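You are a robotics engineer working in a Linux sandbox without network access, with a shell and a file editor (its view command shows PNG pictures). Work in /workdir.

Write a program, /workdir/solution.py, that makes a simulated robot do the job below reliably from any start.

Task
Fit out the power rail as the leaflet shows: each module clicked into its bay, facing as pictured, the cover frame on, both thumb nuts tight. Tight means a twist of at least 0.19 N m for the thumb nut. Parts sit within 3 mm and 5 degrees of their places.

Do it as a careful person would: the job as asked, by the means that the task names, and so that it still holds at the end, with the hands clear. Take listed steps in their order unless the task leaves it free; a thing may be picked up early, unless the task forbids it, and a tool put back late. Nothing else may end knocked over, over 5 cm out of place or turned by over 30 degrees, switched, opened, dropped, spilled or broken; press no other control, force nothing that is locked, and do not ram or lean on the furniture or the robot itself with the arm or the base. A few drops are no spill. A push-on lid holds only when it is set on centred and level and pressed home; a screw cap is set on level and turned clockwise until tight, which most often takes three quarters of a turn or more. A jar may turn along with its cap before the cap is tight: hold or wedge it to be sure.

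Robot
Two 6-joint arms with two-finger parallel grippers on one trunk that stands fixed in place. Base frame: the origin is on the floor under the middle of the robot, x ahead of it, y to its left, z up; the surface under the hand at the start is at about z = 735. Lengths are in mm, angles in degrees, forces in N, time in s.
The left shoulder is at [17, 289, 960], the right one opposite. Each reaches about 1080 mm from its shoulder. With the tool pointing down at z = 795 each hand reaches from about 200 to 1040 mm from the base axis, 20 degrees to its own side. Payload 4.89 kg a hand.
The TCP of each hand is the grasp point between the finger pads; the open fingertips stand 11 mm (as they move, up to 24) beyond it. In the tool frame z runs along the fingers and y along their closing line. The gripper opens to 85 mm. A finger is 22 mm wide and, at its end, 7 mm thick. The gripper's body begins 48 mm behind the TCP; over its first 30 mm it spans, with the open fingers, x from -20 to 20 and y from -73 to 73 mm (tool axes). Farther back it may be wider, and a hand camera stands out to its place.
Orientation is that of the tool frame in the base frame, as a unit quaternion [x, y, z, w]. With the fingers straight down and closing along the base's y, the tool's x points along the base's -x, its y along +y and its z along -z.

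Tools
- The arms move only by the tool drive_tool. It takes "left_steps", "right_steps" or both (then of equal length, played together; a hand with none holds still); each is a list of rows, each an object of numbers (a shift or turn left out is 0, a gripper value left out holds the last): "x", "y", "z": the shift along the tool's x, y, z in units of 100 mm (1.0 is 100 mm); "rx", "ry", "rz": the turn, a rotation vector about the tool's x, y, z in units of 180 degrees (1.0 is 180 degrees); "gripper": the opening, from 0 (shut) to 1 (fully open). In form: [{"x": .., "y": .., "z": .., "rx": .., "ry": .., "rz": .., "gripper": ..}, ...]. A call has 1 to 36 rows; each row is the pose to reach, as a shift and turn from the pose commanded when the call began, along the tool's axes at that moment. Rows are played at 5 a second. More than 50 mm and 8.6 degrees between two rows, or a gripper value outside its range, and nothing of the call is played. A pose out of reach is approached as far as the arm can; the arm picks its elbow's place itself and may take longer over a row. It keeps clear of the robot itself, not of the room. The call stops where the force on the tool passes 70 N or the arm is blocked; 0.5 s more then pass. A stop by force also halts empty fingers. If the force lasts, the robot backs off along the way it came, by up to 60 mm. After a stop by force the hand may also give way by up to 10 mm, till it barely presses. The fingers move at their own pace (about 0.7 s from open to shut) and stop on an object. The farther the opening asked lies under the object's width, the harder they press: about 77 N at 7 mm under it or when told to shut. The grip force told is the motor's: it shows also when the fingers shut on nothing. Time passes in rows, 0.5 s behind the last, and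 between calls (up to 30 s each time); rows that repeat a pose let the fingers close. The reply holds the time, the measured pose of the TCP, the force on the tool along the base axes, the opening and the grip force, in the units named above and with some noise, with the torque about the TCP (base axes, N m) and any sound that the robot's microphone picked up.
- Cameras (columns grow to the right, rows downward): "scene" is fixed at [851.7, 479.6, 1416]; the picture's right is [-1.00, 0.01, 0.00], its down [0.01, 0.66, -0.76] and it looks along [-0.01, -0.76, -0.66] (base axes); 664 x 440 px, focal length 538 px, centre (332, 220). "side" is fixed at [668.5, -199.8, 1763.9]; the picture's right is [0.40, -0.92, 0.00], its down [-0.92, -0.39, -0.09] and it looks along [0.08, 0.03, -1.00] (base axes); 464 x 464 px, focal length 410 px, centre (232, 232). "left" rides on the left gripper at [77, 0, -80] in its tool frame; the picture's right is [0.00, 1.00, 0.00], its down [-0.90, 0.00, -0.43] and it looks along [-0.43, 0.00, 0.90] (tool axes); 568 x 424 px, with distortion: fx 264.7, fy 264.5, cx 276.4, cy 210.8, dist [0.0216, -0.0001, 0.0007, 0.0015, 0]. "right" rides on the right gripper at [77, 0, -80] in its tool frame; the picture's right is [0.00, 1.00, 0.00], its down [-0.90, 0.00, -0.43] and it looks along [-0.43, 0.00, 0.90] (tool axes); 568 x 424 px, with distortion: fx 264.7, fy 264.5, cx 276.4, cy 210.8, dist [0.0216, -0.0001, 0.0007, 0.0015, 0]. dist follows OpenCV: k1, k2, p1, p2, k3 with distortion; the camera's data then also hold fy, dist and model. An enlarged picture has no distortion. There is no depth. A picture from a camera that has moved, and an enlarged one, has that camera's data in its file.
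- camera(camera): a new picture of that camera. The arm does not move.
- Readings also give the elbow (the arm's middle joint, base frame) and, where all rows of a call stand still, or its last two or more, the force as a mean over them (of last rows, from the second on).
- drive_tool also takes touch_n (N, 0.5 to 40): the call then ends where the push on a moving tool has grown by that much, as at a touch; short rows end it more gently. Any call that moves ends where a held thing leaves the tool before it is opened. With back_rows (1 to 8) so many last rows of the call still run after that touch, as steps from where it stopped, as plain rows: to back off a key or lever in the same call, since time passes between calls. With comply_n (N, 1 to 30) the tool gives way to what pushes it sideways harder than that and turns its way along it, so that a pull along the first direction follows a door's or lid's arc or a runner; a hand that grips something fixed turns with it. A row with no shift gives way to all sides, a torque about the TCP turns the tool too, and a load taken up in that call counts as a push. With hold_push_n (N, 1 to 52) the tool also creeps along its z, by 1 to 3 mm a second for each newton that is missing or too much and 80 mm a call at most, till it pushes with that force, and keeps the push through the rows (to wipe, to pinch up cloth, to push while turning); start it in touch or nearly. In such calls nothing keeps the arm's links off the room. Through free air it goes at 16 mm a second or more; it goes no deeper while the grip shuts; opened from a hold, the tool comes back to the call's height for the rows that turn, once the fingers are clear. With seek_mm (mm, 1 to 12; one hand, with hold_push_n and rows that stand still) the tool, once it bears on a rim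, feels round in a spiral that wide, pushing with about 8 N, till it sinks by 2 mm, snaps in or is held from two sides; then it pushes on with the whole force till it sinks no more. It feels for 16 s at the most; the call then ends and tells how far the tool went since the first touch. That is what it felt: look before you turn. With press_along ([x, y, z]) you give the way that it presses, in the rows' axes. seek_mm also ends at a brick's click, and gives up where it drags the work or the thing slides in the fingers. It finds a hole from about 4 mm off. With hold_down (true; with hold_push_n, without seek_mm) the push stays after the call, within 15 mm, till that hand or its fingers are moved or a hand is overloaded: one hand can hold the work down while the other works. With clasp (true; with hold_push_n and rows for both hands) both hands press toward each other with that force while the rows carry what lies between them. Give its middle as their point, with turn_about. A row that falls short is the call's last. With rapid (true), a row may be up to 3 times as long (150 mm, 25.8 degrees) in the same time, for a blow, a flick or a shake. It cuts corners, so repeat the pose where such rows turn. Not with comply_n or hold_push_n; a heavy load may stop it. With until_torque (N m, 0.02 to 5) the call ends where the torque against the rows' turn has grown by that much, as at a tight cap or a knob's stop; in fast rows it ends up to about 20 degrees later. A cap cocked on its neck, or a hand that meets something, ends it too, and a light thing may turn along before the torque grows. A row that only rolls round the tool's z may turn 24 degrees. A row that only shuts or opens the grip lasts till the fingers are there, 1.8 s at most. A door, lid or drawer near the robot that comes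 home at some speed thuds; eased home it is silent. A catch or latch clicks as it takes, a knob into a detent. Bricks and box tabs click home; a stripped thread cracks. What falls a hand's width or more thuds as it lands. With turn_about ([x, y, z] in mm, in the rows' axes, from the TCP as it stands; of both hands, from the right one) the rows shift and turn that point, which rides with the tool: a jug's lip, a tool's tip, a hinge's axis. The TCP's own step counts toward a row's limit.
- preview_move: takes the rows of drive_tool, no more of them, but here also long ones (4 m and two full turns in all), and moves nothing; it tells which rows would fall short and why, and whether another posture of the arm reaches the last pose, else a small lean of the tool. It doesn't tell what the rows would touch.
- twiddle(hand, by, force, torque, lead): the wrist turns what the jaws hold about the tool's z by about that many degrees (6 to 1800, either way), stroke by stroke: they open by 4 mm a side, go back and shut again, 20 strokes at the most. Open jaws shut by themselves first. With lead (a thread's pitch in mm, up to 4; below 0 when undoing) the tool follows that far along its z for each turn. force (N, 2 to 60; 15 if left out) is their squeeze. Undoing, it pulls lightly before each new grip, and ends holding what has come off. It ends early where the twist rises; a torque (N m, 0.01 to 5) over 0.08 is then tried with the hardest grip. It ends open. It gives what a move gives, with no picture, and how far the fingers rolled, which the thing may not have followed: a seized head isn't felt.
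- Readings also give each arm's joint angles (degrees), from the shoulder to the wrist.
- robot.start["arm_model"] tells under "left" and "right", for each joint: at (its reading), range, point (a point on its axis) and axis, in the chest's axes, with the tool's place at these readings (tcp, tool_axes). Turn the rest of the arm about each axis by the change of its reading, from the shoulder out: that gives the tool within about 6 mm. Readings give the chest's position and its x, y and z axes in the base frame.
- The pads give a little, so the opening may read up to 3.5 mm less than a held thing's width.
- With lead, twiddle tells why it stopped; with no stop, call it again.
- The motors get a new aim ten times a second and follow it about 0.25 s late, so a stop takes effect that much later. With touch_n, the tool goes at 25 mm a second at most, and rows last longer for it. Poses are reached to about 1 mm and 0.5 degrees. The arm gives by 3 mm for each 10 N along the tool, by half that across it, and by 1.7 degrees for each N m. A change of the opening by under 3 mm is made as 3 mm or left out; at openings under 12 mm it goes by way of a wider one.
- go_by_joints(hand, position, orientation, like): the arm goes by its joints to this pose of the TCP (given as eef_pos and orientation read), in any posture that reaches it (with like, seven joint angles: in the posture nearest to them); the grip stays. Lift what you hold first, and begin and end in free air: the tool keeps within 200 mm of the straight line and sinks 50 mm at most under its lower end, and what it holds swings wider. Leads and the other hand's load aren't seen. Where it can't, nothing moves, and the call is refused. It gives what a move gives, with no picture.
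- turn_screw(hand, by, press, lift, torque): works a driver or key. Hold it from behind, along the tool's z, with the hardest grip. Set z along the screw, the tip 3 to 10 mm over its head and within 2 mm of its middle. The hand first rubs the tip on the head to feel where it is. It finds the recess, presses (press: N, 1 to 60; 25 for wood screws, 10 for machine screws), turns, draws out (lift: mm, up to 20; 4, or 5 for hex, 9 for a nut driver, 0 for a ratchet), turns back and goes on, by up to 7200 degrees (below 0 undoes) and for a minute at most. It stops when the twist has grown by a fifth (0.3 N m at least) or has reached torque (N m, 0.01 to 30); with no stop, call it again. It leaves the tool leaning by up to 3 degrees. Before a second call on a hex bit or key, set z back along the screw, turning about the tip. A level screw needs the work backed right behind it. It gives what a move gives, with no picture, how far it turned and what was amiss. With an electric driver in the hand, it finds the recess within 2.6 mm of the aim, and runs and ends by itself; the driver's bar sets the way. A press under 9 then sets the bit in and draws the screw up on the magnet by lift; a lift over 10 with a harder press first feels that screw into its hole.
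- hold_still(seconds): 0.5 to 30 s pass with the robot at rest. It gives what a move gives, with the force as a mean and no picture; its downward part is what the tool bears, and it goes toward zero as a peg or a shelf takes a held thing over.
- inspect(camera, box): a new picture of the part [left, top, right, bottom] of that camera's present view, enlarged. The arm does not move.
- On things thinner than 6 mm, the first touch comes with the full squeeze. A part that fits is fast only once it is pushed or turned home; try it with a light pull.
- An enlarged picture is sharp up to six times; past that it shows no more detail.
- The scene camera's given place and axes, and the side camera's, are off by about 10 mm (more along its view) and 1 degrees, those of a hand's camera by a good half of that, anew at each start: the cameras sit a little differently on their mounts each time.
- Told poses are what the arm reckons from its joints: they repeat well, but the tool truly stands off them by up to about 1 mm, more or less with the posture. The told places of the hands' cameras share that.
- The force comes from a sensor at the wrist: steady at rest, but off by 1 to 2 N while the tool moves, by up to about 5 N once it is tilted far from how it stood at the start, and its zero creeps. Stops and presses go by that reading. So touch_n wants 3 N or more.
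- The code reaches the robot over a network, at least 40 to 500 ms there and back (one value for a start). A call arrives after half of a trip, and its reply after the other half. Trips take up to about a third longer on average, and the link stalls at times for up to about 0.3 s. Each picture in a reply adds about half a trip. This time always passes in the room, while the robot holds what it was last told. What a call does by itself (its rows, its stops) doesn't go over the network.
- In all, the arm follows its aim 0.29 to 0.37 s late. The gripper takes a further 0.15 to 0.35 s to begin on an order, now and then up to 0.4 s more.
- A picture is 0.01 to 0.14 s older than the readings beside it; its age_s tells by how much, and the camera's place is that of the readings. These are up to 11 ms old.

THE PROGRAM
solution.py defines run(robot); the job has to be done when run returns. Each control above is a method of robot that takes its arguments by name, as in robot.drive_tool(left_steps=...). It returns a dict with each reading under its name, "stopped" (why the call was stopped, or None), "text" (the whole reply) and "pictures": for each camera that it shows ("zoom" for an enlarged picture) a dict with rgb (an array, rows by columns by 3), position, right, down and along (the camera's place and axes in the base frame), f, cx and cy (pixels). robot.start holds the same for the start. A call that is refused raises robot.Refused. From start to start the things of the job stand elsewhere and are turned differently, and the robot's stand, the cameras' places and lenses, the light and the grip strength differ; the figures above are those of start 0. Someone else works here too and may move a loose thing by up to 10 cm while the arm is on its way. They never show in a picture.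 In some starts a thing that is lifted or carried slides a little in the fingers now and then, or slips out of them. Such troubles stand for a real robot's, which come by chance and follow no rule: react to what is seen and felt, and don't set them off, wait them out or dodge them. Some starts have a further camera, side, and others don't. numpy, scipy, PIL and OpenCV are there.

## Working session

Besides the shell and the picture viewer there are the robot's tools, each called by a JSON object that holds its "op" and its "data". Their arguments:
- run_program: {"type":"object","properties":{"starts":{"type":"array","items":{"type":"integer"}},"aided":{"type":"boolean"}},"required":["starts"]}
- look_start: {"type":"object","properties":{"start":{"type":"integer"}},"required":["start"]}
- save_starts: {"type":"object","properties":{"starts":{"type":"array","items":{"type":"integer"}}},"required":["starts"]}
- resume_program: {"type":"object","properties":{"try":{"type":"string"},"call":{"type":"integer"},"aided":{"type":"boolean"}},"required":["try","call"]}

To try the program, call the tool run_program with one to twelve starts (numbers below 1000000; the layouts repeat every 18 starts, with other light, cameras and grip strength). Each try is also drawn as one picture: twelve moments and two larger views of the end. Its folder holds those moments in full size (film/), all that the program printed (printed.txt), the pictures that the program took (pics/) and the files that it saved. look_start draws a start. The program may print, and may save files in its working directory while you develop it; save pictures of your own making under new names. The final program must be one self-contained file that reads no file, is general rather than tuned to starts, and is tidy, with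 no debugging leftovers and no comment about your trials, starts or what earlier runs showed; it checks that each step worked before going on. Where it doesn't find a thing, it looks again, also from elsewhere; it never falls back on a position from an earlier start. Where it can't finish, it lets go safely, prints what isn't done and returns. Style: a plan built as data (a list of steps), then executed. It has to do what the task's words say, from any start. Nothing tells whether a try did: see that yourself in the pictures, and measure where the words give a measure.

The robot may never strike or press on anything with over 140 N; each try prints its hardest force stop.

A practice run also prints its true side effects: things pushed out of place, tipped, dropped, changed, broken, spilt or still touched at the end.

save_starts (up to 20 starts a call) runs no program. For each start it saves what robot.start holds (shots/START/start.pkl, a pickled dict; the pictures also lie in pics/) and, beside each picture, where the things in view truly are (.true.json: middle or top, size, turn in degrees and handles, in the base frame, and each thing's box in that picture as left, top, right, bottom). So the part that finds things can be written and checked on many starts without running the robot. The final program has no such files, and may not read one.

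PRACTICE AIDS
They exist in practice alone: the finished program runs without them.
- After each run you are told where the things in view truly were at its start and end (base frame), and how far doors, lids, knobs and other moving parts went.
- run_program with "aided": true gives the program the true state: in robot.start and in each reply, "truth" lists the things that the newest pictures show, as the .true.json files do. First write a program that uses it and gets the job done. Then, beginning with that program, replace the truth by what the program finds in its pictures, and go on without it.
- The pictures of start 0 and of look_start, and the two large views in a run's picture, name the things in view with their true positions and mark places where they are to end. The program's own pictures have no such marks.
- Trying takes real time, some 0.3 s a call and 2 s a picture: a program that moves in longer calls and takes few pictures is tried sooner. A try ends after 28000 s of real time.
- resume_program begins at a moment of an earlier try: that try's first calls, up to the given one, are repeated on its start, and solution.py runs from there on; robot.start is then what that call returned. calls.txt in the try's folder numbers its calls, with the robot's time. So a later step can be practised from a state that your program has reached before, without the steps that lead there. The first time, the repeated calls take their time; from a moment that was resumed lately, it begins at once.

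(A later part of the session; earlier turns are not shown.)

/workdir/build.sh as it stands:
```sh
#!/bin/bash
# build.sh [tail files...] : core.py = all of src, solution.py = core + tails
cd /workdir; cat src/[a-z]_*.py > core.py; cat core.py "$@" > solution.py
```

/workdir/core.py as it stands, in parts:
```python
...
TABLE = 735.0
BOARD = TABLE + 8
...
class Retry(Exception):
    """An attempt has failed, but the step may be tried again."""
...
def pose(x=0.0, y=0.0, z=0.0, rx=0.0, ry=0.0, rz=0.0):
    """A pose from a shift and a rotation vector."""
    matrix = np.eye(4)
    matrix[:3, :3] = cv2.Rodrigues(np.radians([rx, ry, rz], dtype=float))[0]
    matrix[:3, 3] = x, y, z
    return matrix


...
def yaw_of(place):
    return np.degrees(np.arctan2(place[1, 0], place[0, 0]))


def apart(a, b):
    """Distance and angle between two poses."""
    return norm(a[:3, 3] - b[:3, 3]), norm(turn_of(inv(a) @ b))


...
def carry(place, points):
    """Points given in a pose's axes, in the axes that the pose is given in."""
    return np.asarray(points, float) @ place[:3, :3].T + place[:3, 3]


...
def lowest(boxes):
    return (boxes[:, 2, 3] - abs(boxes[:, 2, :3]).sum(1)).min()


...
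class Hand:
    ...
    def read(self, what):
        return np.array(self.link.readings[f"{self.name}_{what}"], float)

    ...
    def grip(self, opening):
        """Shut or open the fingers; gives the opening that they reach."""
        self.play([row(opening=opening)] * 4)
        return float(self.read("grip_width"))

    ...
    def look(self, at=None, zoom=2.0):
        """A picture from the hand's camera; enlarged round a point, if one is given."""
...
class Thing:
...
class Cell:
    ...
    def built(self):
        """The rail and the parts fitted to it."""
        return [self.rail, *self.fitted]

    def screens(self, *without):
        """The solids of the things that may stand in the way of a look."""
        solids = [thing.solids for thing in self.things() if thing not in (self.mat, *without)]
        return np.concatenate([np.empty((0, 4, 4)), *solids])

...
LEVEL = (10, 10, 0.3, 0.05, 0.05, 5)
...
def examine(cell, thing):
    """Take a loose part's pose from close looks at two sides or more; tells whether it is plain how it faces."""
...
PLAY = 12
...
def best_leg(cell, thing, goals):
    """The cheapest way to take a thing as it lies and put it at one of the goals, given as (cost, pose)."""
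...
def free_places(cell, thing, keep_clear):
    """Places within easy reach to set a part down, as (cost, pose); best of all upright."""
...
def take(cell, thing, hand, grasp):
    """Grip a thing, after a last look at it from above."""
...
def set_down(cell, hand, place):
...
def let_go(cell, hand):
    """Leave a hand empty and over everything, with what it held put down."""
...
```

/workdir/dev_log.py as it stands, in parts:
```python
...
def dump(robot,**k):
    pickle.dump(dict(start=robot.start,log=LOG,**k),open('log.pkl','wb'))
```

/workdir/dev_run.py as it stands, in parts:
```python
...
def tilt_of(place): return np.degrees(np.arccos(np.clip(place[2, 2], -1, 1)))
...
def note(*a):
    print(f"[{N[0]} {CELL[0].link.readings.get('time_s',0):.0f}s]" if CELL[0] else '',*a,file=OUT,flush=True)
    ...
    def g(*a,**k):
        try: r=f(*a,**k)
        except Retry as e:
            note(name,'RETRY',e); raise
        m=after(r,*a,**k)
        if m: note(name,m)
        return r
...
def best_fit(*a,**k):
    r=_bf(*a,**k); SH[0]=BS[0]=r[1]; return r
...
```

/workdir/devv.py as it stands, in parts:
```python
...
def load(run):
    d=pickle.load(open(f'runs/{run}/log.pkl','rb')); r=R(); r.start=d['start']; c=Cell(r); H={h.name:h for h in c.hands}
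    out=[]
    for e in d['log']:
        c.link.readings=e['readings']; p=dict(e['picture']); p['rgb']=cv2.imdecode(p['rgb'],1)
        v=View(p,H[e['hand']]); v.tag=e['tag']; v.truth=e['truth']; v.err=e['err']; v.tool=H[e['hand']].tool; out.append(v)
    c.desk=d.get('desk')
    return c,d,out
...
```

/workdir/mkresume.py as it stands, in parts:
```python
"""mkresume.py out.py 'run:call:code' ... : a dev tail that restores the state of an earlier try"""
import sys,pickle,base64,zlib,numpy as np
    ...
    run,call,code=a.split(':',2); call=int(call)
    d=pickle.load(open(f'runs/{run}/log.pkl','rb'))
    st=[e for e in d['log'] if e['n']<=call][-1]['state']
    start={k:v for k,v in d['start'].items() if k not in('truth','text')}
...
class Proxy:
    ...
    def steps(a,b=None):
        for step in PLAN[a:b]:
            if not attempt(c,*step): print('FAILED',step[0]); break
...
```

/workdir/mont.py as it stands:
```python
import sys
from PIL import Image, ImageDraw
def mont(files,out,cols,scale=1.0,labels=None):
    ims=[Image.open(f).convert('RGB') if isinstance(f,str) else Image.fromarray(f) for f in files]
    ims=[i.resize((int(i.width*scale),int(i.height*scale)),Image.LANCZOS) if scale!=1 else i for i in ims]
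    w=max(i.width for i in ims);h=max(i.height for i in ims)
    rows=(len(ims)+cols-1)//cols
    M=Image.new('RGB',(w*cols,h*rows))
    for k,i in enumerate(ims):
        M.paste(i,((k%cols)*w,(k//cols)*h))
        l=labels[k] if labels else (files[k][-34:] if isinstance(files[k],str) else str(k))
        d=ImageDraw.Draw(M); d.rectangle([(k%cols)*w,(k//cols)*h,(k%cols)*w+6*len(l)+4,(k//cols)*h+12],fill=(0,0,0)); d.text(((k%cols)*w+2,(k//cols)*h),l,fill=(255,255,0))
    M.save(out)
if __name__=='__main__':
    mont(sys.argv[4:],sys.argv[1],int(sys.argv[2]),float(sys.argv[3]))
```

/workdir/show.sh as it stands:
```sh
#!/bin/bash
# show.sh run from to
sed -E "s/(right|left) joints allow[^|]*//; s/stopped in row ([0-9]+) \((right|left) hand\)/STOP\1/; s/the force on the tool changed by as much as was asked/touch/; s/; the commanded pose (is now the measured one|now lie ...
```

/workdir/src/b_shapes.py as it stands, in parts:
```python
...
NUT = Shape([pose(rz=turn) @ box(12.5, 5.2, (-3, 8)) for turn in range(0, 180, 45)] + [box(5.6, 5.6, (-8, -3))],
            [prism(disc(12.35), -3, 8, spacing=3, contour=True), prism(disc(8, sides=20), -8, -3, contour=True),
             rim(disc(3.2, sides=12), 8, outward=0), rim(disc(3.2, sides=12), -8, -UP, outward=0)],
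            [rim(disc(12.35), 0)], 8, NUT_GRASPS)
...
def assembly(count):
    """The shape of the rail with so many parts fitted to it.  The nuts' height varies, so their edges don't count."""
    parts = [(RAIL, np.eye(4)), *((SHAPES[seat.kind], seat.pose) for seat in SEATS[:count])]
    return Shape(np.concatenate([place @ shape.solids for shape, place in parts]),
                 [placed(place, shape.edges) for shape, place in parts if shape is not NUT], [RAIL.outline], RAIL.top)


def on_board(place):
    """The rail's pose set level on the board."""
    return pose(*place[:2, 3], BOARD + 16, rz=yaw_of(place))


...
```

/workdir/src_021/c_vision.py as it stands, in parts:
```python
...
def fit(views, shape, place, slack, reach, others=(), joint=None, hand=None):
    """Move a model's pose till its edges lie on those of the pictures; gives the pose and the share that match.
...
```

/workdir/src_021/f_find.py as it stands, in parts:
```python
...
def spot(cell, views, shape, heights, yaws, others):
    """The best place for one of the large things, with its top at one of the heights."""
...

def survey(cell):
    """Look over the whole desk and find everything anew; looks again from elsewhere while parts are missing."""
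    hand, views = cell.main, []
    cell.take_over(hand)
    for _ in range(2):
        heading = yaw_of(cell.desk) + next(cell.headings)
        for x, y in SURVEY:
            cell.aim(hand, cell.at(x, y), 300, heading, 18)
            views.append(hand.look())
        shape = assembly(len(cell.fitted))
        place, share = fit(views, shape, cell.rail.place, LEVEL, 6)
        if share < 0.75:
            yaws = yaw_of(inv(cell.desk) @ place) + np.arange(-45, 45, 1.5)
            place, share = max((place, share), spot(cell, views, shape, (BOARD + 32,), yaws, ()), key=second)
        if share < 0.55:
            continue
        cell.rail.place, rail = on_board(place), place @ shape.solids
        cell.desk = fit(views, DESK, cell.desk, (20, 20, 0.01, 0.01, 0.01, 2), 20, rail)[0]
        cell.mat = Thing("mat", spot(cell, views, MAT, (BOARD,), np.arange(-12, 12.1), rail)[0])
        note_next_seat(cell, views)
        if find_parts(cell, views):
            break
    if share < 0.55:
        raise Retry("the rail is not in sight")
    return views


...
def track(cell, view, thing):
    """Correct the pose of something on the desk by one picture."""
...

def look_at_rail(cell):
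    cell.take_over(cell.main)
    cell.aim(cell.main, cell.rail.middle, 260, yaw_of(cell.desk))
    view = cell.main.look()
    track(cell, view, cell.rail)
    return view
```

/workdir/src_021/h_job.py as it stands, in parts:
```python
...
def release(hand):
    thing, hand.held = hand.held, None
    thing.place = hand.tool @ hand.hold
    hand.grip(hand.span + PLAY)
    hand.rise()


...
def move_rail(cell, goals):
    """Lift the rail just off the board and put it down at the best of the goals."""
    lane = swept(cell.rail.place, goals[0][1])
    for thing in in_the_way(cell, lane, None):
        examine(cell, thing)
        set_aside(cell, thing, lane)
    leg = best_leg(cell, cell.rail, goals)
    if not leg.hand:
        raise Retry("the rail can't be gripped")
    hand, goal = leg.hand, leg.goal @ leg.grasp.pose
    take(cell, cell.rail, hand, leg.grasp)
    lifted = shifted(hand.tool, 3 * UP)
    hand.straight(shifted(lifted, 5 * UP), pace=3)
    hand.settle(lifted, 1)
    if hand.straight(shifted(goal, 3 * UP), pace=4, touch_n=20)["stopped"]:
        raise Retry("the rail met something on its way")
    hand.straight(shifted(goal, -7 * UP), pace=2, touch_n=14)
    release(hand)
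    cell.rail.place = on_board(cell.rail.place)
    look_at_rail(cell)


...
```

```bash
cd /workdir && cat src/c_vision.py; cat > k50.py <<'EOF'
from devv import *
c,d,V=load('022_start2017'); L=d['log']
st=L[-1]['state']
for h in c.hands: h.mount_error=st['hands'][h.name]['err']
for v,e in zip(V,L):
    if e['n']>625: print(e['n'],e['state']['rail'][:3,3].round(1))
A=[v for v,e in zip(V,L) if 646<e['n']<=661]; B=[v for v,e in zip(V,L) if 661<e['n']<=677]; C=[v for v,e in zip(V,L) if 677<e['n']<=693]
shape=assembly(9); P=[e for e in L if e['n']>646][0]['state']['rail']
for W in (A,B,C):
    print(len(W),'as stored',fit(W,shape,P,LEVEL,6)[1])
    for off in (-18,-12,-8,-5,0,5,8,12,18):
        p,s=fit(W,shape,on_board(P)@pose(off),LEVEL,6); print('  ',off,p[:3,3].round(1),round(yaw_of(p),1),round(s,2))
EOF
python k50.py
```

```text
# ---------------------------------------------------------------- vision

def told_camera(picture):
    along = unit(np.asarray(picture["along"], float))
    return from_axes(unit(np.cross(picture["down"], along)), along, picture["position"])


class View:
    """A picture freed of lens distortion, with its camera and the parts of the hand that block it."""

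    def __init__(self, picture, hand=None):
        self.hand = hand
        self.told = told_camera(picture)
        if hand:
            self.told[:3, 3] += hand.tool[:3, 3] - (self.told @ inv(hand.mount))[:3, 3]
        self.blinds = hand.tool @ grown(finger_boxes(hand.width), 0.5) if hand else ()
        self.lens = np.array([[picture["f"], 0, picture["cx"] - 0.5],
                              [0, picture.get("fy", picture["f"]), picture["cy"] - 0.5], [0, 0, 1]])
        image, self.border = np.asarray(picture["rgb"], np.float32), 4
        if picture.get("dist") is not None:
            maps = cv2.initUndistortRectifyMap(self.lens, np.asarray(picture["dist"], float), None, self.lens,
                                               image.shape[1::-1], cv2.CV_32FC1)
            image = cv2.remap(image, *maps, cv2.INTER_CUBIC, borderMode=cv2.BORDER_REPLICATE)
            self.border += max(0, -maps[0].min())
        self.image = cv2.GaussianBlur(image, (0, 0), 0.7)
        self.noise = 0.5 + float(np.percentile(norm(self.image[:, 2:] - self.image[:, :-2], axis=2), 35))

    @property
    def camera(self):
        return self.told @ self.hand.mount_error if self.hand else self.told

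    def project(self, points):
        rays = carry(inv(self.camera), points) @ self.lens.T
        return rays[..., :2] / np.maximum(rays[..., 2:], 1e-3)

    def sees(self, points, boxes=()):
        pixels = self.project(points)
        seen = ((pixels > self.border) & (pixels < np.array(self.image.shape[1::-1]) - 1 - self.border)).all(1)
        boxes = np.array([*self.blinds, *boxes])
        if len(boxes) and seen.any():
            seen[seen] = ~hidden(points[seen], self.camera[:3, 3], boxes)
        return seen

    def sample(self, pixels):
        return cv2.remap(self.image, np.float32(np.atleast_3d(pixels.T).T), None, cv2.INTER_LINEAR,
                         borderMode=cv2.BORDER_REPLICATE)

    def colours(self, points):
        return self.sample(self.project(points)).reshape(-1, 3)

    def facing(self, edges, boxes):
        """Those of the edge points that should show in this picture."""
        sight = unit(self.camera[:3, 3] - edges[:, 0])
        front = np.einsum("nkj,nj->nk", edges[:, 2:4], sight)
        shows = (front.max(1) > 0) & ((front.min(1) <= 0) | (edges[:, 4, 0] == 0))
        across = unit(np.cross(sight, edges[:, 1]))
        outward = np.sign(np.einsum("nkj,nj->n", edges[:, 2:4], across))
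        edges = edges.copy()
        edges[:, 0] += across * (outward * edges[:, 4, 1])[:, None]
        edges = edges[shows & (abs((sight * edges[:, 1]).sum(1)) < 0.95)]
        return edges[self.sees(edges[:, 0], boxes)]

    def find_edges(self, edges, reach):
        """For each edge point: the way across it, how far along that the picture has it, and a pixel's size."""
        rays = edges[:, 0] - self.camera[:3, 3]
        across = unit(np.cross(rays, edges[:, 1]))
        pixel = norm(rays, axis=1) / self.lens[0, 0]
        middle = self.project(edges[:, 0])
        step = self.project(edges[:, 0] + across * pixel[:, None]) - middle
        along = unit(self.project(edges[:, 0] + edges[:, 1]) - middle)
        width = max(2.0, reach / np.median(pixel))
        offsets = np.arange(-int(2 * width) - 3, int(2 * width) + 4) / 2
        line = middle[:, None] + offsets[:, None] * step[:, None]
        before, here, after = (self.sample(line + side * along[:, None]) for side in (-1.5, 0, 1.5))
        profile = (before + here + after) / 3
        rise = profile[:, 4:] - profile[:, :-4]
        slope = norm(rise, axis=2) * (rise.sum(2) * edges[:, 4, 2:] <= 0)
        askew = norm(after - before, axis=2)[:, 3:-3]
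        left, peak, right = slope[:, :-2], slope[:, 1:-1], slope[:, 2:]
        valid = (peak >= left) & (peak > right) & (peak > 2 * self.noise) & (peak > askew)
        merit = valid * np.sqrt(peak) * np.exp(-(offsets[3:-3] / width) ** 2)
        best = np.arange(len(edges)), merit.argmax(1)
        nudge = (right - left)[best] / (4 * (2 * peak - left - right)[best] + 1e-6)
        return across, np.where(valid[best], (offsets[3:-3][best[1]] + nudge) * pixel, np.nan), pixel

    def flatten(self, grid, boxes):
        """The picture laid on a level grid, and which of its cells are in sight."""
        coarse = grid[::4, ::4]
        seen = self.sees(coarse.reshape(-1, 3), boxes).reshape(coarse.shape[:2]).astype(np.uint8)
        seen = cv2.resize(cv2.erode(seen, np.ones((3, 3))), grid.shape[1::-1], interpolation=cv2.INTER_NEAREST)
        return cv2.GaussianBlur(self.sample(self.project(grid)), (0, 0), 0.7), seen

    def edge_field(self, grid, boxes):
        """Direction and strength of the picture's edges on a level grid, as doubled-angle complex numbers."""
        flat, seen = self.flatten(grid, boxes)
        slope = cv2.Sobel(flat, cv2.CV_32F, 1, 0, scale=0.25) + 1j * cv2.Sobel(flat, cv2.CV_32F, 0, 1, scale=0.25)
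        field = (slope * slope).sum(2)
        return seen * field / (abs(field) + (3 * self.noise) ** 2)


def level_grid(origin, area, step, margin=0):
    xs, ys = (np.arange(low - margin * step, high + margin * step, step) for low, high in area)
    return carry(origin, np.stack([*np.meshgrid(xs, ys), np.zeros((len(ys), len(xs)))], axis=2))


def peaks(scores):
    """The cells of the highest local maxima, the best first."""
    cells = map(tuple, np.argwhere(scores == cv2.dilate(scores, np.ones((9, 9)))))
    return sorted(cells, key=lambda cell: -scores[cell])[:20]


def scan(views, outline, origin, area, step, yaws, others=(), blur=0.7):
    """Level poses at the origin's height where the views show the outline, as (score, pose), the best first."""
    margin = int(norm(outline[:, 0, :2], axis=1).max() / step) + 2
    inner = (slice(margin, -margin),) * 2
    grid = level_grid(origin, area, step, margin)
    field = sum(view.edge_field(grid, others) for view in views) / len(views)
    parts = [cv2.GaussianBlur(np.float32(part), (0, 0), blur) for part in (field.real, field.imag)]
    scores = []
    for yaw in yaws:
        turned = placed(pose(rz=yaw), outline)
        cells = tuple(np.rint(turned[:, 0, 1::-1] / step).astype(int).T + margin)
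        kernel = np.zeros((2 * margin + 1,) * 2, complex)
        np.add.at(kernel, cells, -(turned[:, 1, 0] + 1j * turned[:, 1, 1]) ** 2 / len(outline))
        scores.append(sum(cv2.filter2D(p, -1, np.float32(k)) for p, k in zip(parts, (kernel.real, kernel.imag)))[inner])
    best, which = np.max(scores, axis=0), np.argmax(scores, axis=0)
    return [(best[cell], pose(*grid[inner][cell], rz=yaw_of(origin) + yaws[which[cell]])) for cell in peaks(best)]


def yellowness(colours):
    warm = colours[..., :2].min(-1)
    return (warm - colours[..., 2]) / (warm + 12)


def brass_spots(view, origin, area, others):
    """Places at the origin's height where a nut-sized patch is more yellow than all round it, as (score, pose)."""
    grid = level_grid(origin, area, 2.0)
    flat, seen = view.flatten(grid, others)
    middle = cv2.GaussianBlur(yellowness(flat), (0, 0), 2.5)
    scores = seen * (middle - cv2.morphologyEx(middle, cv2.MORPH_OPEN, np.ones((19, 19))))
    return [(scores[cell], pose(*grid[cell])) for cell in peaks(scores)]


def fit(views, shape, place, slack, reach, others=(), joint=None, hand=None):
    """Move a model's pose till its edges lie on those of the pictures; gives the pose and the share that match.

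    `slack` is how far it may be off along and about the axes of the pose `joint`, or else along the base's axes and
    about its middle.  With a hand, the mount of that hand's camera is corrected too."""
    slack = np.array([*slack, *([4, 4, 4, 0.6, 0.6, 0.6] if hand else [])], float)
    gone = np.zeros(len(slack))
    share = 0.0
    for width in np.geomspace(reach, 1.0, 3 + int(reach / 1.5)).tolist() + [1.0]:
        pivot = pose(*place[:3, 3]) if joint is None else joint
        boxes = [*others, *(place @ grown(shape.solids, -0.8))]
        rows, misses, sizes = [], [], []
        for view in views:
            shown = view.facing(placed(place, shape.edges), boxes)
            if len(shown):
                across, miss, pixel = view.find_edges(shown, width)
                row = levers(pivot, shown[:, 0], across)
                if hand:
                    row = np.hstack([row, -levers(view.camera, shown[:, 0], across) * (view.hand is hand)])
                rows.append(row), misses.append(miss), sizes.append(pixel)
        if sum(map(len, rows)) < 12:
            return place, 0.0
        rows, misses, sizes = map(np.concatenate, (rows, misses, sizes))
        found = ~np.isnan(misses)
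        spread = np.hypot(sizes, 0.5)
        share = np.mean(found & (abs(np.nan_to_num(misses)) < spread))
        rows, misses, spread = rows[found], misses[found], spread[found]
        change = np.zeros(len(slack))
        for _ in range(6):
            weight = 1 / (spread ** 2 * (1 + ((misses - rows @ change) / (0.4 * np.maximum(spread, width))) ** 2) ** 2)
            normal = (rows.T * weight) @ rows + np.diag(slack ** -2)
            change = np.linalg.solve(normal, (rows.T * weight) @ misses - gone / slack ** 2)
        gone += change
        place = pivot @ pose(*change[:6]) @ inv(pivot) @ place
        if hand:
            hand.mount_error = hand.mount_error @ pose(*change[6:])
    return place, share


def best_fit(views, shape, guesses, *how, start=0.03):
    """The best of the fits from several guesses; the first guess is given a little start."""
    fits = [fit(views, shape, guess, *how) for guess in guesses]
    return fits[np.argmax([share + start * (i == 0) for i, (_, share) in enumerate(fits)])]


def levers(pivot, points, ways):
    """How far the points move along their ways for each mm and degree that they move along and about a pose."""
    moments = np.radians(np.cross(points - pivot[:3, 3], ways))
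    return np.hstack([ways @ pivot[:3, :3], moments @ pivot[:3, :3]])
629 [ 908.9 -259.9  759. ]
632 [ 910.7 -258.8  759. ]
647 [ 921.8 -217.8  781.9]
649 [ 921.8 -217.8  781.9]
651 [ 921.8 -217.8  781.9]
653 [ 921.8 -217.8  781.9]
655 [ 921.8 -217.8  781.9]
657 [ 921.8 -217.8  781.9]
659 [ 921.8 -217.8  781.9]
661 [ 921.8 -217.8  781.9]
663 [ 921.8 -217.8  781.9]
665 [ 921.8 -217.8  781.9]
667 [ 921.8 -217.8  781.9]
669 [ 921.8 -217.8  781.9]
671 [ 921.8 -217.8  781.9]
673 [ 921.8 -217.8  781.9]
675 [ 921.8 -217.8  781.9]
677 [ 921.8 -217.8  781.9]
679 [ 921.8 -217.8  781.9]
681 [ 921.8 -217.8  781.9]
683 [ 921.8 -217.8  781.9]
685 [ 921.8 -217.8  781.9]
687 [ 921.8 -217.8  781.9]
689 [ 921.8 -217.8  781.9]
691 [ 921.8 -217.8  781.9]
693 [ 921.8 -217.8  781.9]
695 [ 921.7 -226.3  759. ]
710 [ 924.3 -215.   759. ]
8 as stored 0.4153066966797974
   -18 [ 921.5 -197.5  759. ] -89.3 0.52
   -12 [ 921.6 -208.8  759. ] -89.3 0.59
   -8 [ 921.6 -208.8  759. ] -89.3 0.59
   -5 [ 921.7 -212.4  759.1] -89.3 0.61
   0 [ 921.7 -221.8  759.1] -89.2 0.87
   5 [ 921.7 -221.8  759.1] -89.2 0.87
   8 [ 921.7 -221.8  759.1] -89.2 0.87
   12 [ 921.8 -226.4  759. ] -89.2 0.68
   18 [ 922.  -234.8  758.9] -89.2 0.6
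8 as stored 0.3526108927568782
   -18 [ 921.9 -197.9  758.9] -89.3 0.53
   -12 [ 922.  -205.3  758.8] -89.3 0.55
   -8 [ 922.  -209.3  758.9] -89.3 0.59
   -5 [ 922.  -216.9  759.1] -89.3 0.66
   0 [ 922.  -221.7  759.2] -89.3 0.87
   5 [ 922.  -221.7  759.2] -89.3 0.87
   8 [ 922.  -221.7  759.2] -89.3 0.87
   12 [ 922.1 -226.3  759.1] -89.3 0.67
   18 [ 922.3 -234.4  758.9] -89.3 0.59
8 as stored 0.4197860962566845
   -18 [ 921.3 -200.3  759.6] -89.3 0.55
   -12 [ 921.5 -209.   759.6] -89.3 0.61
   -8 [ 921.5 -209.   759.6] -89.3 0.61
   -5 [ 921.5 -212.6  759.6] -89.3 0.61
   0 [ 921.6 -221.8  759.6] -89.2 0.84
   5 [ 921.6 -221.8  759.6] -89.2 0.84
   8 [ 921.6 -221.8  759.6] -89.2 0.84
   12 [ 921.7 -226.3  759.6] -89.3 0.69
   18 [ 921.8 -234.8  759.6] -89.3 0.6
```

```bash
cd /workdir && cat > k51.py <<'EOF'
# basin of the rail's tracking along its length
from devv import *
import re,sys
def cases(run):
    c,d,V=load(run); H={h.name:h for h in c.hands}
    N={int(m[1]) for m in re.finditer(r'^\[(\d+) \d+s\] track rail',open(f'runs/{run}/dev.txt').read(),re.M)}
    for v,e in zip(V,d['log']):
        if e['n'] not in N: continue
        st=e['state']; c.link.readings=e['readings']
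        c.desk=st['desk']; c.mat=Thing('mat',st['mat']); c.rail=Thing('rail',st['rail'])
        c.loose=[Thing(*t) for t in st['loose']]; c.fitted=[Thing(k,c.rail.place@s) for k,s in st['fitted']]
        for n,h in st['hands'].items():
            H[n].mount_error=h['err']; H[n].hold=h['hold']; H[n].span=h['span']
            H[n].held=None if not h['held'] else c.loose[h['held'][1]] if h['held'][1]>=0 else c.rail
        yield c,v,e
out=[]
for run in sys.argv[2:]:
    for c,v,e in cases(run):
        shape=assembly(len(c.fitted)); others=[*c.screens(*c.built()),*v.hand.load]
        f=lambda p:fit([v],shape,p,(10,10,.3,.3,.3,5),5,others)
        P,s=f(c.rail.place); R_=[]
        for off in (-14,-11,-8,-5,-3,3,5,8,11,14):
            p,t=f(on_board(P)@pose(off)); R_.append((off,(inv(P)@p)[0,3],t))
        out.append((run,e['n'],len(c.fitted),s,R_))
pickle.dump(out,open(sys.argv[1],'wb'))
EOF
(python k51.py k51a.pkl $(cd runs; ls -d 019_*) > k51a.txt 2>&1 &); time timeout 570 python k51.py k51b.pkl $(cd runs; ls -d 020_* 022_*); sleep 5; cat k51a.txt; ls -la k51?.pkl
```

```text
-rw-r--r-- 1 agent agent 100438 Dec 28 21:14 k51a.pkl
-rw-r--r-- 1 agent agent 111275 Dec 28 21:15 k51b.pkl
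real	3m15.370s
user	3m12.236s
sys	0m1.332s
```

```bash
cd /workdir && cat > k52.py <<'EOF'
import pickle,numpy as np,collections
D=pickle.load(open('k51a.pkl','rb'))+pickle.load(open('k51b.pkl','rb'))
by=collections.defaultdict(list)
for r in D: by[r[2]].append(r)
for n,L in sorted(by.items()):
    ok=np.mean([[abs(x)<1 for _,x,_ in r[4]] for r in L],0)
    false=[max([t for _,x,t in r[4] if abs(x)>1.5] or [0]) for r in L]
    S=np.array([r[3] for r in L]); m=S-false
    print(n,len(L),'share min %.2f med %.2f'%(S.min(),np.median(S)),'false max %.2f med %.2f'%(max(false),np.median(false)),'margin min %.2f p5 %.2f'%(m.min(),np.percentile(m,5)),ok.round(2))
for r in D:
    f=[(round(t,2),round(x,1)) for _,x,t in r[4] if abs(x)>1.5]
    if f and max(f)[0]>r[3]-0.05: print(r[:3],round(r[3],2),max(f))
EOF
python k52.py
```

```text
0 75 share min 0.91 med 0.99 false max 0.96 med 0.85 margin min 0.02 p5 0.06 [0.   0.   0.   0.45 0.96 0.53 0.03 0.   0.   0.  ]
1 25 share min 0.94 med 0.98 false max 0.94 med 0.91 margin min 0.04 p5 0.06 [0.   0.   0.   0.6  0.96 0.64 0.12 0.   0.   0.  ]
2 25 share min 0.90 med 0.97 false max 0.90 med 0.83 margin min 0.06 p5 0.07 [0.   0.   0.   0.32 0.92 0.76 0.08 0.   0.   0.  ]
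3 25 share min 0.95 med 0.97 false max 0.91 med 0.87 margin min 0.06 p5 0.07 [0.   0.   0.   0.36 1.   0.92 0.04 0.   0.   0.  ]
4 25 share min 0.95 med 0.97 false max 0.85 med 0.78 margin min 0.13 p5 0.13 [0.   0.   0.   0.8  1.   0.88 0.64 0.   0.   0.  ]
5 25 share min 0.93 med 0.99 false max 0.92 med 0.84 margin min 0.02 p5 0.04 [0.   0.   0.   0.   0.12 0.76 0.04 0.   0.   0.  ]
6 50 share min 0.71 med 0.86 false max 0.87 med 0.69 margin min 0.12 p5 0.13 [0.   0.   0.   0.12 0.68 1.   0.44 0.   0.   0.  ]
7 25 share min 0.61 med 0.85 false max 0.75 med 0.66 margin min 0.05 p5 0.06 [0.   0.   0.   0.52 0.92 0.92 0.32 0.   0.   0.  ]
8 75 share min 0.65 med 0.84 false max 0.84 med 0.66 margin min -0.05 p5 0.03 [0.   0.   0.   0.48 0.91 0.87 0.21 0.   0.   0.  ]
9 99 share min 0.65 med 0.83 false max 0.89 med 0.70 margin min -0.21 p5 -0.01 [0.   0.   0.   0.08 0.77 0.99 0.18 0.   0.   0.  ]
('019_start1000', 490, 8) 0.77 (np.float64(0.74), np.float64(-4.6))
('019_start1002', 474, 8) 0.75 (np.float64(0.72), np.float64(-7.2))
('019_start1002', 554, 9) 0.77 (np.float64(0.81), np.float64(-7.1))
('019_start1003', 485, 9) 0.68 (np.float64(0.64), np.float64(-5.0))
('019_start1007', 78, 0) 0.97 (np.float64(0.93), np.float64(2.9))
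('019_start1007', 500, 9) 0.68 (np.float64(0.65), np.float64(-5.5))
('019_start1009', 531, 9) 0.78 (np.float64(0.77), np.float64(-6.4))
('020_start1012', 260, 5) 0.94 (np.float64(0.92), np.float64(3.0))
('020_start1012', 536, 9) 0.74 (np.float64(0.72), np.float64(-6.4))
('020_start1013', 294, 5) 0.94 (np.float64(0.92), np.float64(-2.7))
('020_start1013', 459, 8) 0.78 (np.float64(0.83), np.float64(5.3))
('020_start1014', 94, 0) 0.98 (np.float64(0.96), np.float64(3.0))
('020_start1014', 449, 8) 0.73 (np.float64(0.74), np.float64(-5.9))
('020_start1014', 543, 9) 0.84 (np.float64(0.81), np.float64(-6.2))
('020_start1015', 448, 8) 0.81 (np.float64(0.84), np.float64(-6.8))
('020_start1016', 544, 9) 0.68 (np.float64(0.74), np.float64(-5.7))
('020_start1017', 467, 9) 0.77 (np.float64(0.76), np.float64(-4.9))
('020_start1018', 123, 1) 0.98 (np.float64(0.94), np.float64(2.8))
('020_start1019', 529, 9) 0.79 (np.float64(0.8), np.float64(-5.3))
('020_start1020', 461, 8) 0.77 (np.float64(0.76), np.float64(-6.7))
('020_start1020', 474, 9) 0.65 (np.float64(0.73), np.float64(-5.4))
('020_start1020', 548, 9) 0.79 (np.float64(0.79), np.float64(-6.7))
('020_start1023', 87, 0) 0.91 (np.float64(0.87), np.float64(-4.6))
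('020_start1023', 482, 9) 0.88 (np.float64(0.83), np.float64(-5.6))
('022_start2017', 552, 9) 0.8 (np.float64(0.75), np.float64(-5.2))
('022_start2017', 695, 9) 0.73 (np.float64(0.88), np.float64(-4.5))
('022_start2017', 710, 9) 0.69 (np.float64(0.89), np.float64(-4.9))
```

```bash
cd /workdir && grep -h "rail" runs/019_*/printed.txt runs/020_*/printed.txt runs/021_*/printed.txt | sort | uniq -c; python - <<'EOF'
p='src/f_find.py'; s=open(p).read()
old='''def survey(cell):
'''
new='''def fit_rail(cell, views, guess):
    """Most of the rail's edges run along it, so a fit may settle short: it is begun from many places on that line."""
    guesses = [on_board(guess) @ pose(x) for x in sorted(range(-24, 25, 4), key=abs)]
    return best_fit(views, assembly(len(cell.fitted)), guesses, LEVEL, 6, start=0.01)


def survey(cell):
'''
assert old in s; s=s.replace(old,new)
old='''        place, share = fit(views, shape, cell.rail.place, LEVEL, 6)
        if share < 0.75:
            yaws = yaw_of(inv(cell.desk) @ place) + np.arange(-45, 45, 1.5)
            place, share = max((place, share), spot(cell, views, shape, (BOARD + 32,), yaws, ()), key=second)
'''
new='''        place, share = fit_rail(cell, views, cell.rail.place)
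        if share < 0.8:
            yaws = yaw_of(inv(cell.desk) @ place) + np.arange(-45, 45, 1.5)
            elsewhere, _ = spot(cell, views, shape, (BOARD + 32,), yaws, ())
            place, share = max((place, share), fit_rail(cell, views, elsewhere), key=second)
'''
assert old in s; s=s.replace(old,new)
old='''    view = cell.main.look()
    track(cell, view, cell.rail)
    return view
'''
new='''    view = cell.main.look()
    place, share = fit_rail(cell, [view], cell.rail.place)
    if share < 0.6:
        raise Retry("the rail is no longer where it was")
    cell.rail.place = on_board(place)
    return view
'''
assert old in s; s=s.replace(old,new)
open(p,'w').write(s)
p='src/h_job.py'; s=open(p).read()
old='''    thing.place = hand.tool @ hand.hold
    hand.grip(hand.span + PLAY)
'''
new='''    place = hand.tool @ hand.hold
    thing.place = on_board(place) if thing.kind == "rail" else place
    hand.grip(hand.span + PLAY)
'''
assert old in s; s=s.replace(old,new)
old='''    cell.rail.place = on_board(cell.rail.place)
    look_at_rail(cell)
'''
assert old in s; s=s.replace(old,'    look_at_rail(cell)\n')
open(p,'w').write(s)
EOF
./build.sh dev_run.py
cat > k53.py <<'EOF'
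# fit_rail on the logged look_at_rail and survey views
from devv import *
import re,sys
def setup(c,e):
    H={h.name:h for h in c.hands}; st=e['state']; c.link.readings=e['readings']
    c.desk=st['desk']; c.rail=Thing('rail',st['rail']); c.fitted=[Thing(k,c.rail.place@s) for k,s in st['fitted']]
    for n,h in st['hands'].items(): H[n].mount_error=h['err']
rng=np.random.default_rng(0)
for run in sys.argv[1:]:
    c,d,V=load(run); L=d['log']; T=open(f'runs/{run}/dev.txt').read()
    looks=[(int(m[1]),np.array(m[2].split(),float)) for m in re.finditer(r'release ok\n\[(\d+) \d+s\] track rail at \[(.*?)\]',T)]
    surv=[(int(m[1]),np.array(m[2].split(),float)) for m in re.finditer(r'\[(\d+) \d+s\] survey \n +rail at \[(.*?)\]',T)]
    out=[]
    for tag,items,k in (('L',looks,1),('S',surv,8)):
        for n,was in items:
            i=max(j for j,e in enumerate(L) if e['n']<=n); setup(c,L[i]); W=V[i-k+1:i+1]
            t0=time.time(); p,s=fit_rail(c,W,c.rail.place); dt=time.time()-t0
            q,t=fit_rail(c,W,p@pose(rng.uniform(-22,22),rng.uniform(-2,2),rz=rng.uniform(-.7,.7)))
            out.append(f'{tag}{len(c.fitted)} {s:.2f} d{norm(p[:2,3]-was[:2]):.1f}/{apart(p,q)[0]:.1f}')
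    print(run,' | '.join(out),f'{dt:.1f}s',flush=True)
EOF
(python k53.py $(cd runs; ls -d 019_*) > k53a.txt 2>&1 &); time timeout 560 python k53.py $(cd runs; ls -d 020_* 022_*); sleep 5; cat k53a.txt
```

```text
      1 Not done: tighten the second thumb nut; put the rail back; take the hands away
     35 The power rail is fitted out.
      1 bring the rail within reach: the fingers didn't close on the blue part
      1 put on the cover frame: the rail part is no longer where it was
      2 put the rail back: the rail met something on its way
020_start1012 L0 0.99 d0.1/0.0 | L6 0.72 d0.3/0.0 | L9 0.87 d0.3/0.0 | S0 0.87 d0.1/0.0 2.6s
020_start1013 L0 0.99 d0.0/0.0 | L0 0.92 d0.1/0.0 | L6 0.73 d0.1/0.0 | L9 0.82 d0.1/0.0 | S0 0.87 d0.0/0.0 | S9 0.84 d0.0/0.0 7.3s
020_start1014 L0 0.98 d0.1/0.0 | L0 0.99 d0.0/0.0 | L6 0.71 d0.2/0.0 | L9 0.87 d0.0/0.0 | S0 0.90 d0.1/0.0 2.5s
020_start1015 L0 1.00 d0.1/0.0 | L6 0.72 d0.1/0.0 | L9 0.88 d0.1/0.0 | S0 0.89 d0.0/0.0 2.5s
020_start1016 L0 0.99 d0.1/0.0 | L0 1.00 d0.0/0.0 | L6 0.78 d0.3/0.0 | L9 0.87 d0.1/0.0 | S0 0.89 d0.0/0.0 | S6 0.95 d0.0/0.0 4.4s
020_start1017 L0 0.99 d0.2/0.0 | L6 0.71 d0.1/0.0 | L9 0.88 d0.1/0.0 | S0 0.94 d0.0/0.0 2.5s
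020_start1018 L0 0.98 d0.1/0.0 | L6 0.72 d0.2/0.0 | L9 0.89 d0.1/0.0 | S0 0.97 d0.1/0.0 | S4 0.95 d0.2/0.0 | S4 0.91 d0.0/0.0 | S4 0.93 d0.1/0.0 | S6 0.93 d0.0/0.0 4.6s
020_start1019 L0 0.99 d0.0/0.0 | L6 0.78 d0.2/0.0 | L9 0.89 d0.1/0.0 | S0 0.92 d0.0/0.0 | S0 0.95 d0.1/0.0 | S2 0.92 d0.0/0.0 2.7s
020_start1020 L0 0.99 d0.1/0.0 | L6 0.76 d0.2/0.0 | L9 0.91 d0.2/0.0 | S0 0.91 d0.0/0.0 2.5s
020_start1021 L0 0.98 d0.1/0.0 | L6 0.74 d0.2/0.0 | L9 0.90 d0.1/0.0 | S0 0.94 d0.1/0.0 2.4s
020_start1022 L0 0.99 d0.1/0.0 | L6 0.78 d0.2/0.0 | L9 0.87 d0.1/0.0 | S0 0.96 d0.1/0.0 | S0 0.97 d0.0/0.0 | S7 0.86 d0.0/0.0 5.9s
020_start1023 L0 0.97 d0.1/0.0 | L6 0.75 d0.2/0.0 | L9 0.86 d0.1/0.0 | S0 0.96 d0.3/0.0 | S5 0.86 d0.0/0.0 4.2s
022_start2017 L0 0.95 d0.1/0.0 | L6 0.72 d0.2/0.0 | L9 0.89 d4.9/0.0 | S0 0.96 d0.0/0.0 | S3 0.92 d0.0/0.0 | S8 0.78 d0.0/0.0 | S9 0.84 d4.5/0.0 7.3s
019_start1000 L0 0.99 d0.1/0.0 | L6 0.77 d0.3/0.0 | L9 0.88 d0.1/0.0 | S0 0.91 d0.1/0.0 | S3 0.94 d0.0/0.0 3.9s
019_start1001 L0 1.00 d0.1/0.0 | L6 0.77 d0.1/0.0 | L9 0.88 d0.2/0.1 | S0 0.95 d0.0/0.0 | S2 0.94 d0.1/0.0 | S2 0.94 d0.1/0.0 | S7 0.82 d0.0/0.0 6.4s
019_start1002 L0 0.99 d0.0/0.0 | L6 0.72 d0.2/0.0 | L9 0.88 d0.0/0.0 | S0 0.92 d0.1/0.0 2.5s
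019_start1003 L0 0.99 d0.1/0.0 | L6 0.81 d0.2/0.0 | L9 0.89 d0.1/0.0 | S0 0.89 d0.0/0.0 | S2 0.94 d0.1/0.0 3.3s
019_start1004 L0 0.99 d0.1/0.0 | L6 0.78 d0.1/0.0 | L9 0.91 d0.0/0.0 | S0 0.93 d0.0/0.0 2.7s
019_start1005 L0 1.00 d0.1/0.0 | L6 0.82 d0.2/0.0 | S0 0.94 d0.2/0.0 | S3 0.89 d0.0/0.0 3.5s
019_start1006 L0 0.99 d0.1/0.0 | L6 0.80 d0.3/0.0 | L9 0.86 d0.1/0.0 | S0 0.92 d0.0/0.0 | S1 0.93 d0.0/0.0 | S3 0.92 d0.0/0.0 | S6 0.91 d0.0/0.0 | S6 0.21 d30.8/0.6 | S6 0.88 d0.0/0.0 | S7 0.78 d0.0/0.0 6.6s
019_start1007 L0 1.00 d0.1/0.0 | L6 0.72 d0.2/0.0 | L9 0.90 d0.2/0.0 | S0 0.91 d0.0/0.0 2.6s
019_start1008 L0 0.99 d0.1/0.0 | L0 0.99 d0.1/0.0 | L6 0.79 d0.2/0.0 | L9 0.86 d0.1/0.0 | S0 0.89 d0.0/0.0 2.5s
019_start1009 L0 0.99 d0.0/0.0 | L6 0.76 d0.1/0.0 | L9 0.92 d0.1/0.0 | S0 0.93 d0.0/0.0 2.4s
019_start1010 L0 0.99 d0.1/0.0 | L6 0.75 d0.0/0.0 | S0 0.90 d0.1/0.0 | S6 0.93 d0.1/0.0 | S9 0.83 d0.0/0.0 7.1s
real	4m54.137s
user	4m49.820s
sys	0m1.719s
```

```bash
cd /workdir && python - <<'EOF'
s=open('mkresume.py').read()
s=s.replace("""    d=pickle.load(open(f'runs/{run}/log.pkl','rb'))
""","""    run,_,logrun=run.partition('@')
    d=pickle.load(open(f'runs/{logrun or run}/log.pkl','rb'))
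""")
open('mkresume.py','w').write(s)
EOF
grep "=====" runs/020_start1020/dev.txt runs/019_start1011/dev.txt| grep nut
python mkresume.py res_tail.py '021_start2017@022_start2017:504:survey(cell)\nsteps(10)' && ./build.sh dev_run.py res_tail.py
```

```text
runs/020_start1020/dev.txt:[332 848s] ===== tighten the first thumb nut
runs/020_start1020/dev.txt:[427 1108s] ===== tighten the second thumb nut
runs/019_start1011/dev.txt:[402 830s] ===== tighten the first thumb nut
runs/019_start1011/dev.txt:[499 1051s] ===== tighten the second thumb nut
```

{"op": "resume_program", "data": {"try": "021_start2017", "call": 504}}

```text
start 2017: the program ran to its end; ended at 1548 s after 162 calls; force stops 0; side effects: none; picture: runs/023_start2017/film.png
truly, at the start (base frame, mm): power rail middle [923.0, -215.0, 772.0], turned -90.0 degrees; cover frame middle [1033.0, -215.0, 750.0], turned -90.0 degrees; red switch module middle [816.0, -72.0, 762.0], turned -90.0 degrees; white outlet module middle [847.0, 18.0, 762.0], turned -107.0 degrees; white outlet module middle [769.0, -492.0, 759.0], turned -164.0 degrees; blue charger module middle [930.0, -545.0, 754.0], turned -160.0 degrees; yellow network module middle [817.0, -199.0, 762.0], turned -25.0 degrees; green video module middle [736.0, -319.0, 760.0], turned 144.0 degrees; thumb nut middle [791.0, 1.0, 751.0], turned 87.0 degrees; thumb nut middle [1014.0, -471.0, 751.0], turned 131.0 degrees; red porch middle [788.0, 112.0, 761.0], turned -90.0 degrees; mast middle [783.0, 183.0, 768.0], turned 0.0 degrees; site sign middle [818.0, 245.0, 762.0], turned -90.0 degrees; model tree middle [818.0, 315.0, 769.0], turned -90.0 degrees; white roof middle [856.0, 183.0, 748.0], turned -90.0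 degrees; green roof middle [866.0, 102.0, 748.0], turned -90.0 degrees
truly, at the end (base frame, mm): power rail middle [922.0, -214.0, 772.0], turned -90.0 degrees; cover frame middle [923.0, -214.0, 782.0], turned 90.0 degrees; red switch module middle [922.0, -94.0, 774.0], turned -90.0 degrees; white outlet module middle [922.0, -142.0, 774.0], turned -90.0 degrees; white outlet module middle [922.0, -190.0, 774.0], turned -90.0 degrees; blue charger module middle [922.0, -238.0, 774.0], turned -90.0 degrees; yellow network module middle [922.0, -286.0, 774.0], turned -90.0 degrees; green video module middle [922.0, -334.0, 774.0], turned -90.0 degrees; thumb nut middle [922.0, -54.0, 797.0], turned 174.0 degrees; thumb nut middle [922.0, -374.0, 797.0], turned 42.0 degrees
tighten the second thumb nut: the nut part has slipped in the fingers
```

```bash
cd /workdir && ./show.sh 023_start2017 500 720 200 | grep -v "until_torque"
```

```text
[520 1182s] sighting None sh 0.14 nut at [ 918.9 -418.7 797. ] yaw -87.3 tilt 0.0
[520 1182s] survey 
 rail at [ 911.4 -258.9 772. ] yaw -87.3 tilt 0.0
 nut at [1009.3 -488.1 747.5] yaw 81.7 tilt 90.0
[520 1182s] ===== tighten the second thumb nut
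[525 1204s] examine nut at [1008.9 -488.6 747.6] yaw -95.8 tilt 90.0
[527 1209s] track nut at [1008.6 -488.3 747.6] yaw 85.5 tilt 90.0 sh 0.61
[529 1216s] r {'touch_n': 10} -> [1003.1, -485.4, 767.5] F [0.9, -1.1, 0.5] M [0.18, 0.17, 0.02] w 36.9 
[533 1222s] take nut right lean 21 cost 0.5 w 25.1/25 j [ -9. 73. 35. 125. 103. -97.]
[534 1224s] r {} -> [1004, -485.2, 794.0] F [1.2, -0.7, -1.1] M [0.08, 0.14, 0.0] w 0.0 STOP5: the held thing left the tool | stopped in row 5 (right hand): the held thing left the tool
[535 1226s] r {'seconds': 1} -> [1004, -485.2, 793.8] F [1.1, -0.8, -1.1] M [0.09, 0.14, -0.01] w 0.0 
[554 1258s] sighting None sh 0.21 nut at [ 919.2 -418.8 797. ] yaw -87.2 tilt 0.0
[554 1258s] survey 
 rail at [ 911.5 -259. 772. ] yaw -87.2 tilt 0.0
 nut at [1011.5 -470.7 751. ] yaw -73.3 tilt 0.0
[558 1288s] examine nut at [1011.2 -471.1 751. ] yaw -64.3 tilt 0.0
[560 1294s] track nut at [1011.7 -471.1 751. ] yaw -64.3 tilt 0.0 sh 0.96
[562 1300s] r {'touch_n': 10} -> [1007.2, -469.5, 770.9] F [0.7, -0.4, -0.2] M [0.06, 0.11, 0.03] w 37.2 
[566 1306s] take nut right lean 15 cost 0 w 25.1/25 j [-10. 72. 34. 121. 92. 8.]
[568 1312s] skim True [ 920. -414. 850.]
[569 1312s] check_hold nut at [ 919.3 -418.6 830.1] yaw -147.3 tilt 0.0 sh 0.91 w 25.1
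[569 1312s] track rail at [ 910.2 -259.2 772. ] yaw -87.0 tilt 0.0 sh 0.81
[571 1316s] r {'touch_n': 6} -> [919.7, -414.4, 833.8] F [0.7, -1.1, -0.5] M [0.15, 0.12, -0.01] w 25.1 
[575 1322s] r {'touch_n': 4} -> [919.5, -415.4, 822.7] F [1.6, -1.2, -0.3] M [0.06, 0.23, -0.05] w 25.1 STOP6: touch | stopped in row 6 (right hand): the force on the tool changed by as much as was as
[576 1325s] r {'hold_push_n': 9, } -> [919.6, -415.2, 822.7] F [-0.7, -3.1, 9.1] M [0.02, 0.4, -0.06] w 25.1 
[577 1328s] r {'hold_push_n': 4, } -> [919.6, -415.2, 822.7] F [0.8, -3.2, 3.6] M [0.02, 0.38, -0.06] w 25.1 
[579 1331s] release ok
[580 1331s] sighting [0.2 0. 5.7] sh 0.96 nut at [ 918.7 -419.2 802.7] yaw -87.0 tilt 0.0
[583 1340s] track rail at [ 911. -257.9 772. ] yaw -87.4 tilt 0.0 sh 0.81
[583 1340s] sighting [ 0.1 -0.2 4.1] sh 0.94 nut at [ 918.1 -417.8 801.1] yaw -87.4 tilt 0.0
[585 1344s] r {'touch_n': 8} -> [918.1, -418.1, 820.3] F [0.4, 0.4, -0.6] M [-0.03, 0.08, 0.03] w 36.9 
[645 1497s] tighten True M [ 0.04 -0.18 0.46]
[648 1500s] track rail at [ 910.2 -257.7 772. ] yaw -87.1 tilt 0.0 sh 0.79
[648 1500s] sighting [ 0.1 -0.3 -1.7] sh 0.85 nut at [ 918. -417.7 795.3] yaw -87.1 tilt 0.0
[648 1500s] ===== put the rail back
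[651 1508s] track rail at [ 911.1 -259.1 772. ] yaw -87.4 tilt 0.0 sh 0.83
[653 1514s] r {'touch_n': 10} -> [911, -258.9, 774.5] F [-0.1, 0, -0.4] M [0.01, 0.01, 0.05] w 70.1 
[656 1520s] take rail right lean 0 cost 0 w 58.3/58 j [ 2. 65. 44. 108. 90. 89.]
[660 1529s] r {'touch_n': 20} -> [923.2, -214.5, 785.2] F [-0.3, 0, -23.6] M [0.02, -0.03, 0.02] w 58.0 
[661 1532s] r {'touch_n': 14} -> [922.5, -214.5, 774.6] F [2, 0.1, -21.0] M [0.15, 0.13, -0.08] w 58.0 STOP11: touch | stopped in row 11 (right hand): the force on the tool changed by as much as was a
[663 1537s] release ok
[665 1541s] ===== take the hands away
[666 1548s] cpu 41.842035799
```

```bash
cd /workdir && cat > code54.txt <<'EOF'
ALL=NUT.grasps
FACE=[g for g in ALL if g.width==16]; CORNER=[g for g in ALL if g.cost==5]; OLD=[g for g in ALL if g.width==25 and g.cost<5]
nut=max([t for t in cell.loose if t.kind=='nut'],key=lambda t:carry(inv(cell.desk),t.middle)[1])
def lying(x,y,yaw,st):
    P=cell.desk@pose(x,y,0,rz=yaw)@st; ins=-max(abs(carry(inv(cell.mat.place),P[:3,3])[:2])-(170,260))
    P[2,3]=(BOARD if ins>0 else TABLE)-lowest(P@NUT.solids); return P
def put(tag,goals,G):
    global nut
    note('#####',tag)
    try:
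        examine(cell,nut); NUT.grasps=G; leg=best_leg(cell,nut,goals() if callable(goals) else goals); NUT.grasps=ALL
        if not leg.hand: note('no leg'); return
        note('leg',round(leg.cost,1),'grasp',leg.grasp.cost,leg.grasp.width,'goal',leg.goal[:3,3].round(),round(tilt_of(leg.goal)),'closing tilt',round(np.degrees(np.arcsin((nut.place@leg.grasp.pose)[2,1]))))
        take(cell,nut,leg.hand,leg.grasp); set_down(cell,leg.hand,leg.goal)
    except Retry as e:
        note('MISHAP',e); was=nut.middle
        for h in cell.hands: let_go(cell,h)
        survey(cell); nut=min([t for t in cell.loose if t.kind=='nut'],key=lambda t:norm(t.middle-was))
def only(test): return lambda:[(c,p) for c,p in free_places(cell,nut,()) if test(tilt_of(p))]
RIM=only(lambda t:80<t<110); DOWNS=only(lambda t:t>170); ANY=only(lambda t:True)
def spins(x,y,yaw,st): return [(0,lying(x,y,yaw,st@pose(rz=s))) for s in range(0,360,15)]
put('to rim',RIM,OLD)
put('face rim->rim',RIM,FACE)
put('face to hard',spins(386,100,217,pose(ry=90)),FACE)
put('from hard',ANY,ALL)
if tilt_of(nut.place)<45: put('to rim',RIM,OLD)
put('to down',DOWNS,OLD)
put('corner to hard',spins(365,71,0,pose(rx=180)),CORNER)
steps(9,10)
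steps(10,11)
EOF
python mkresume.py res_tail.py "020_start1020:332:$(cat code54.txt)" && ./build.sh dev_run.py res_tail.py
```

```text
(no output)
```

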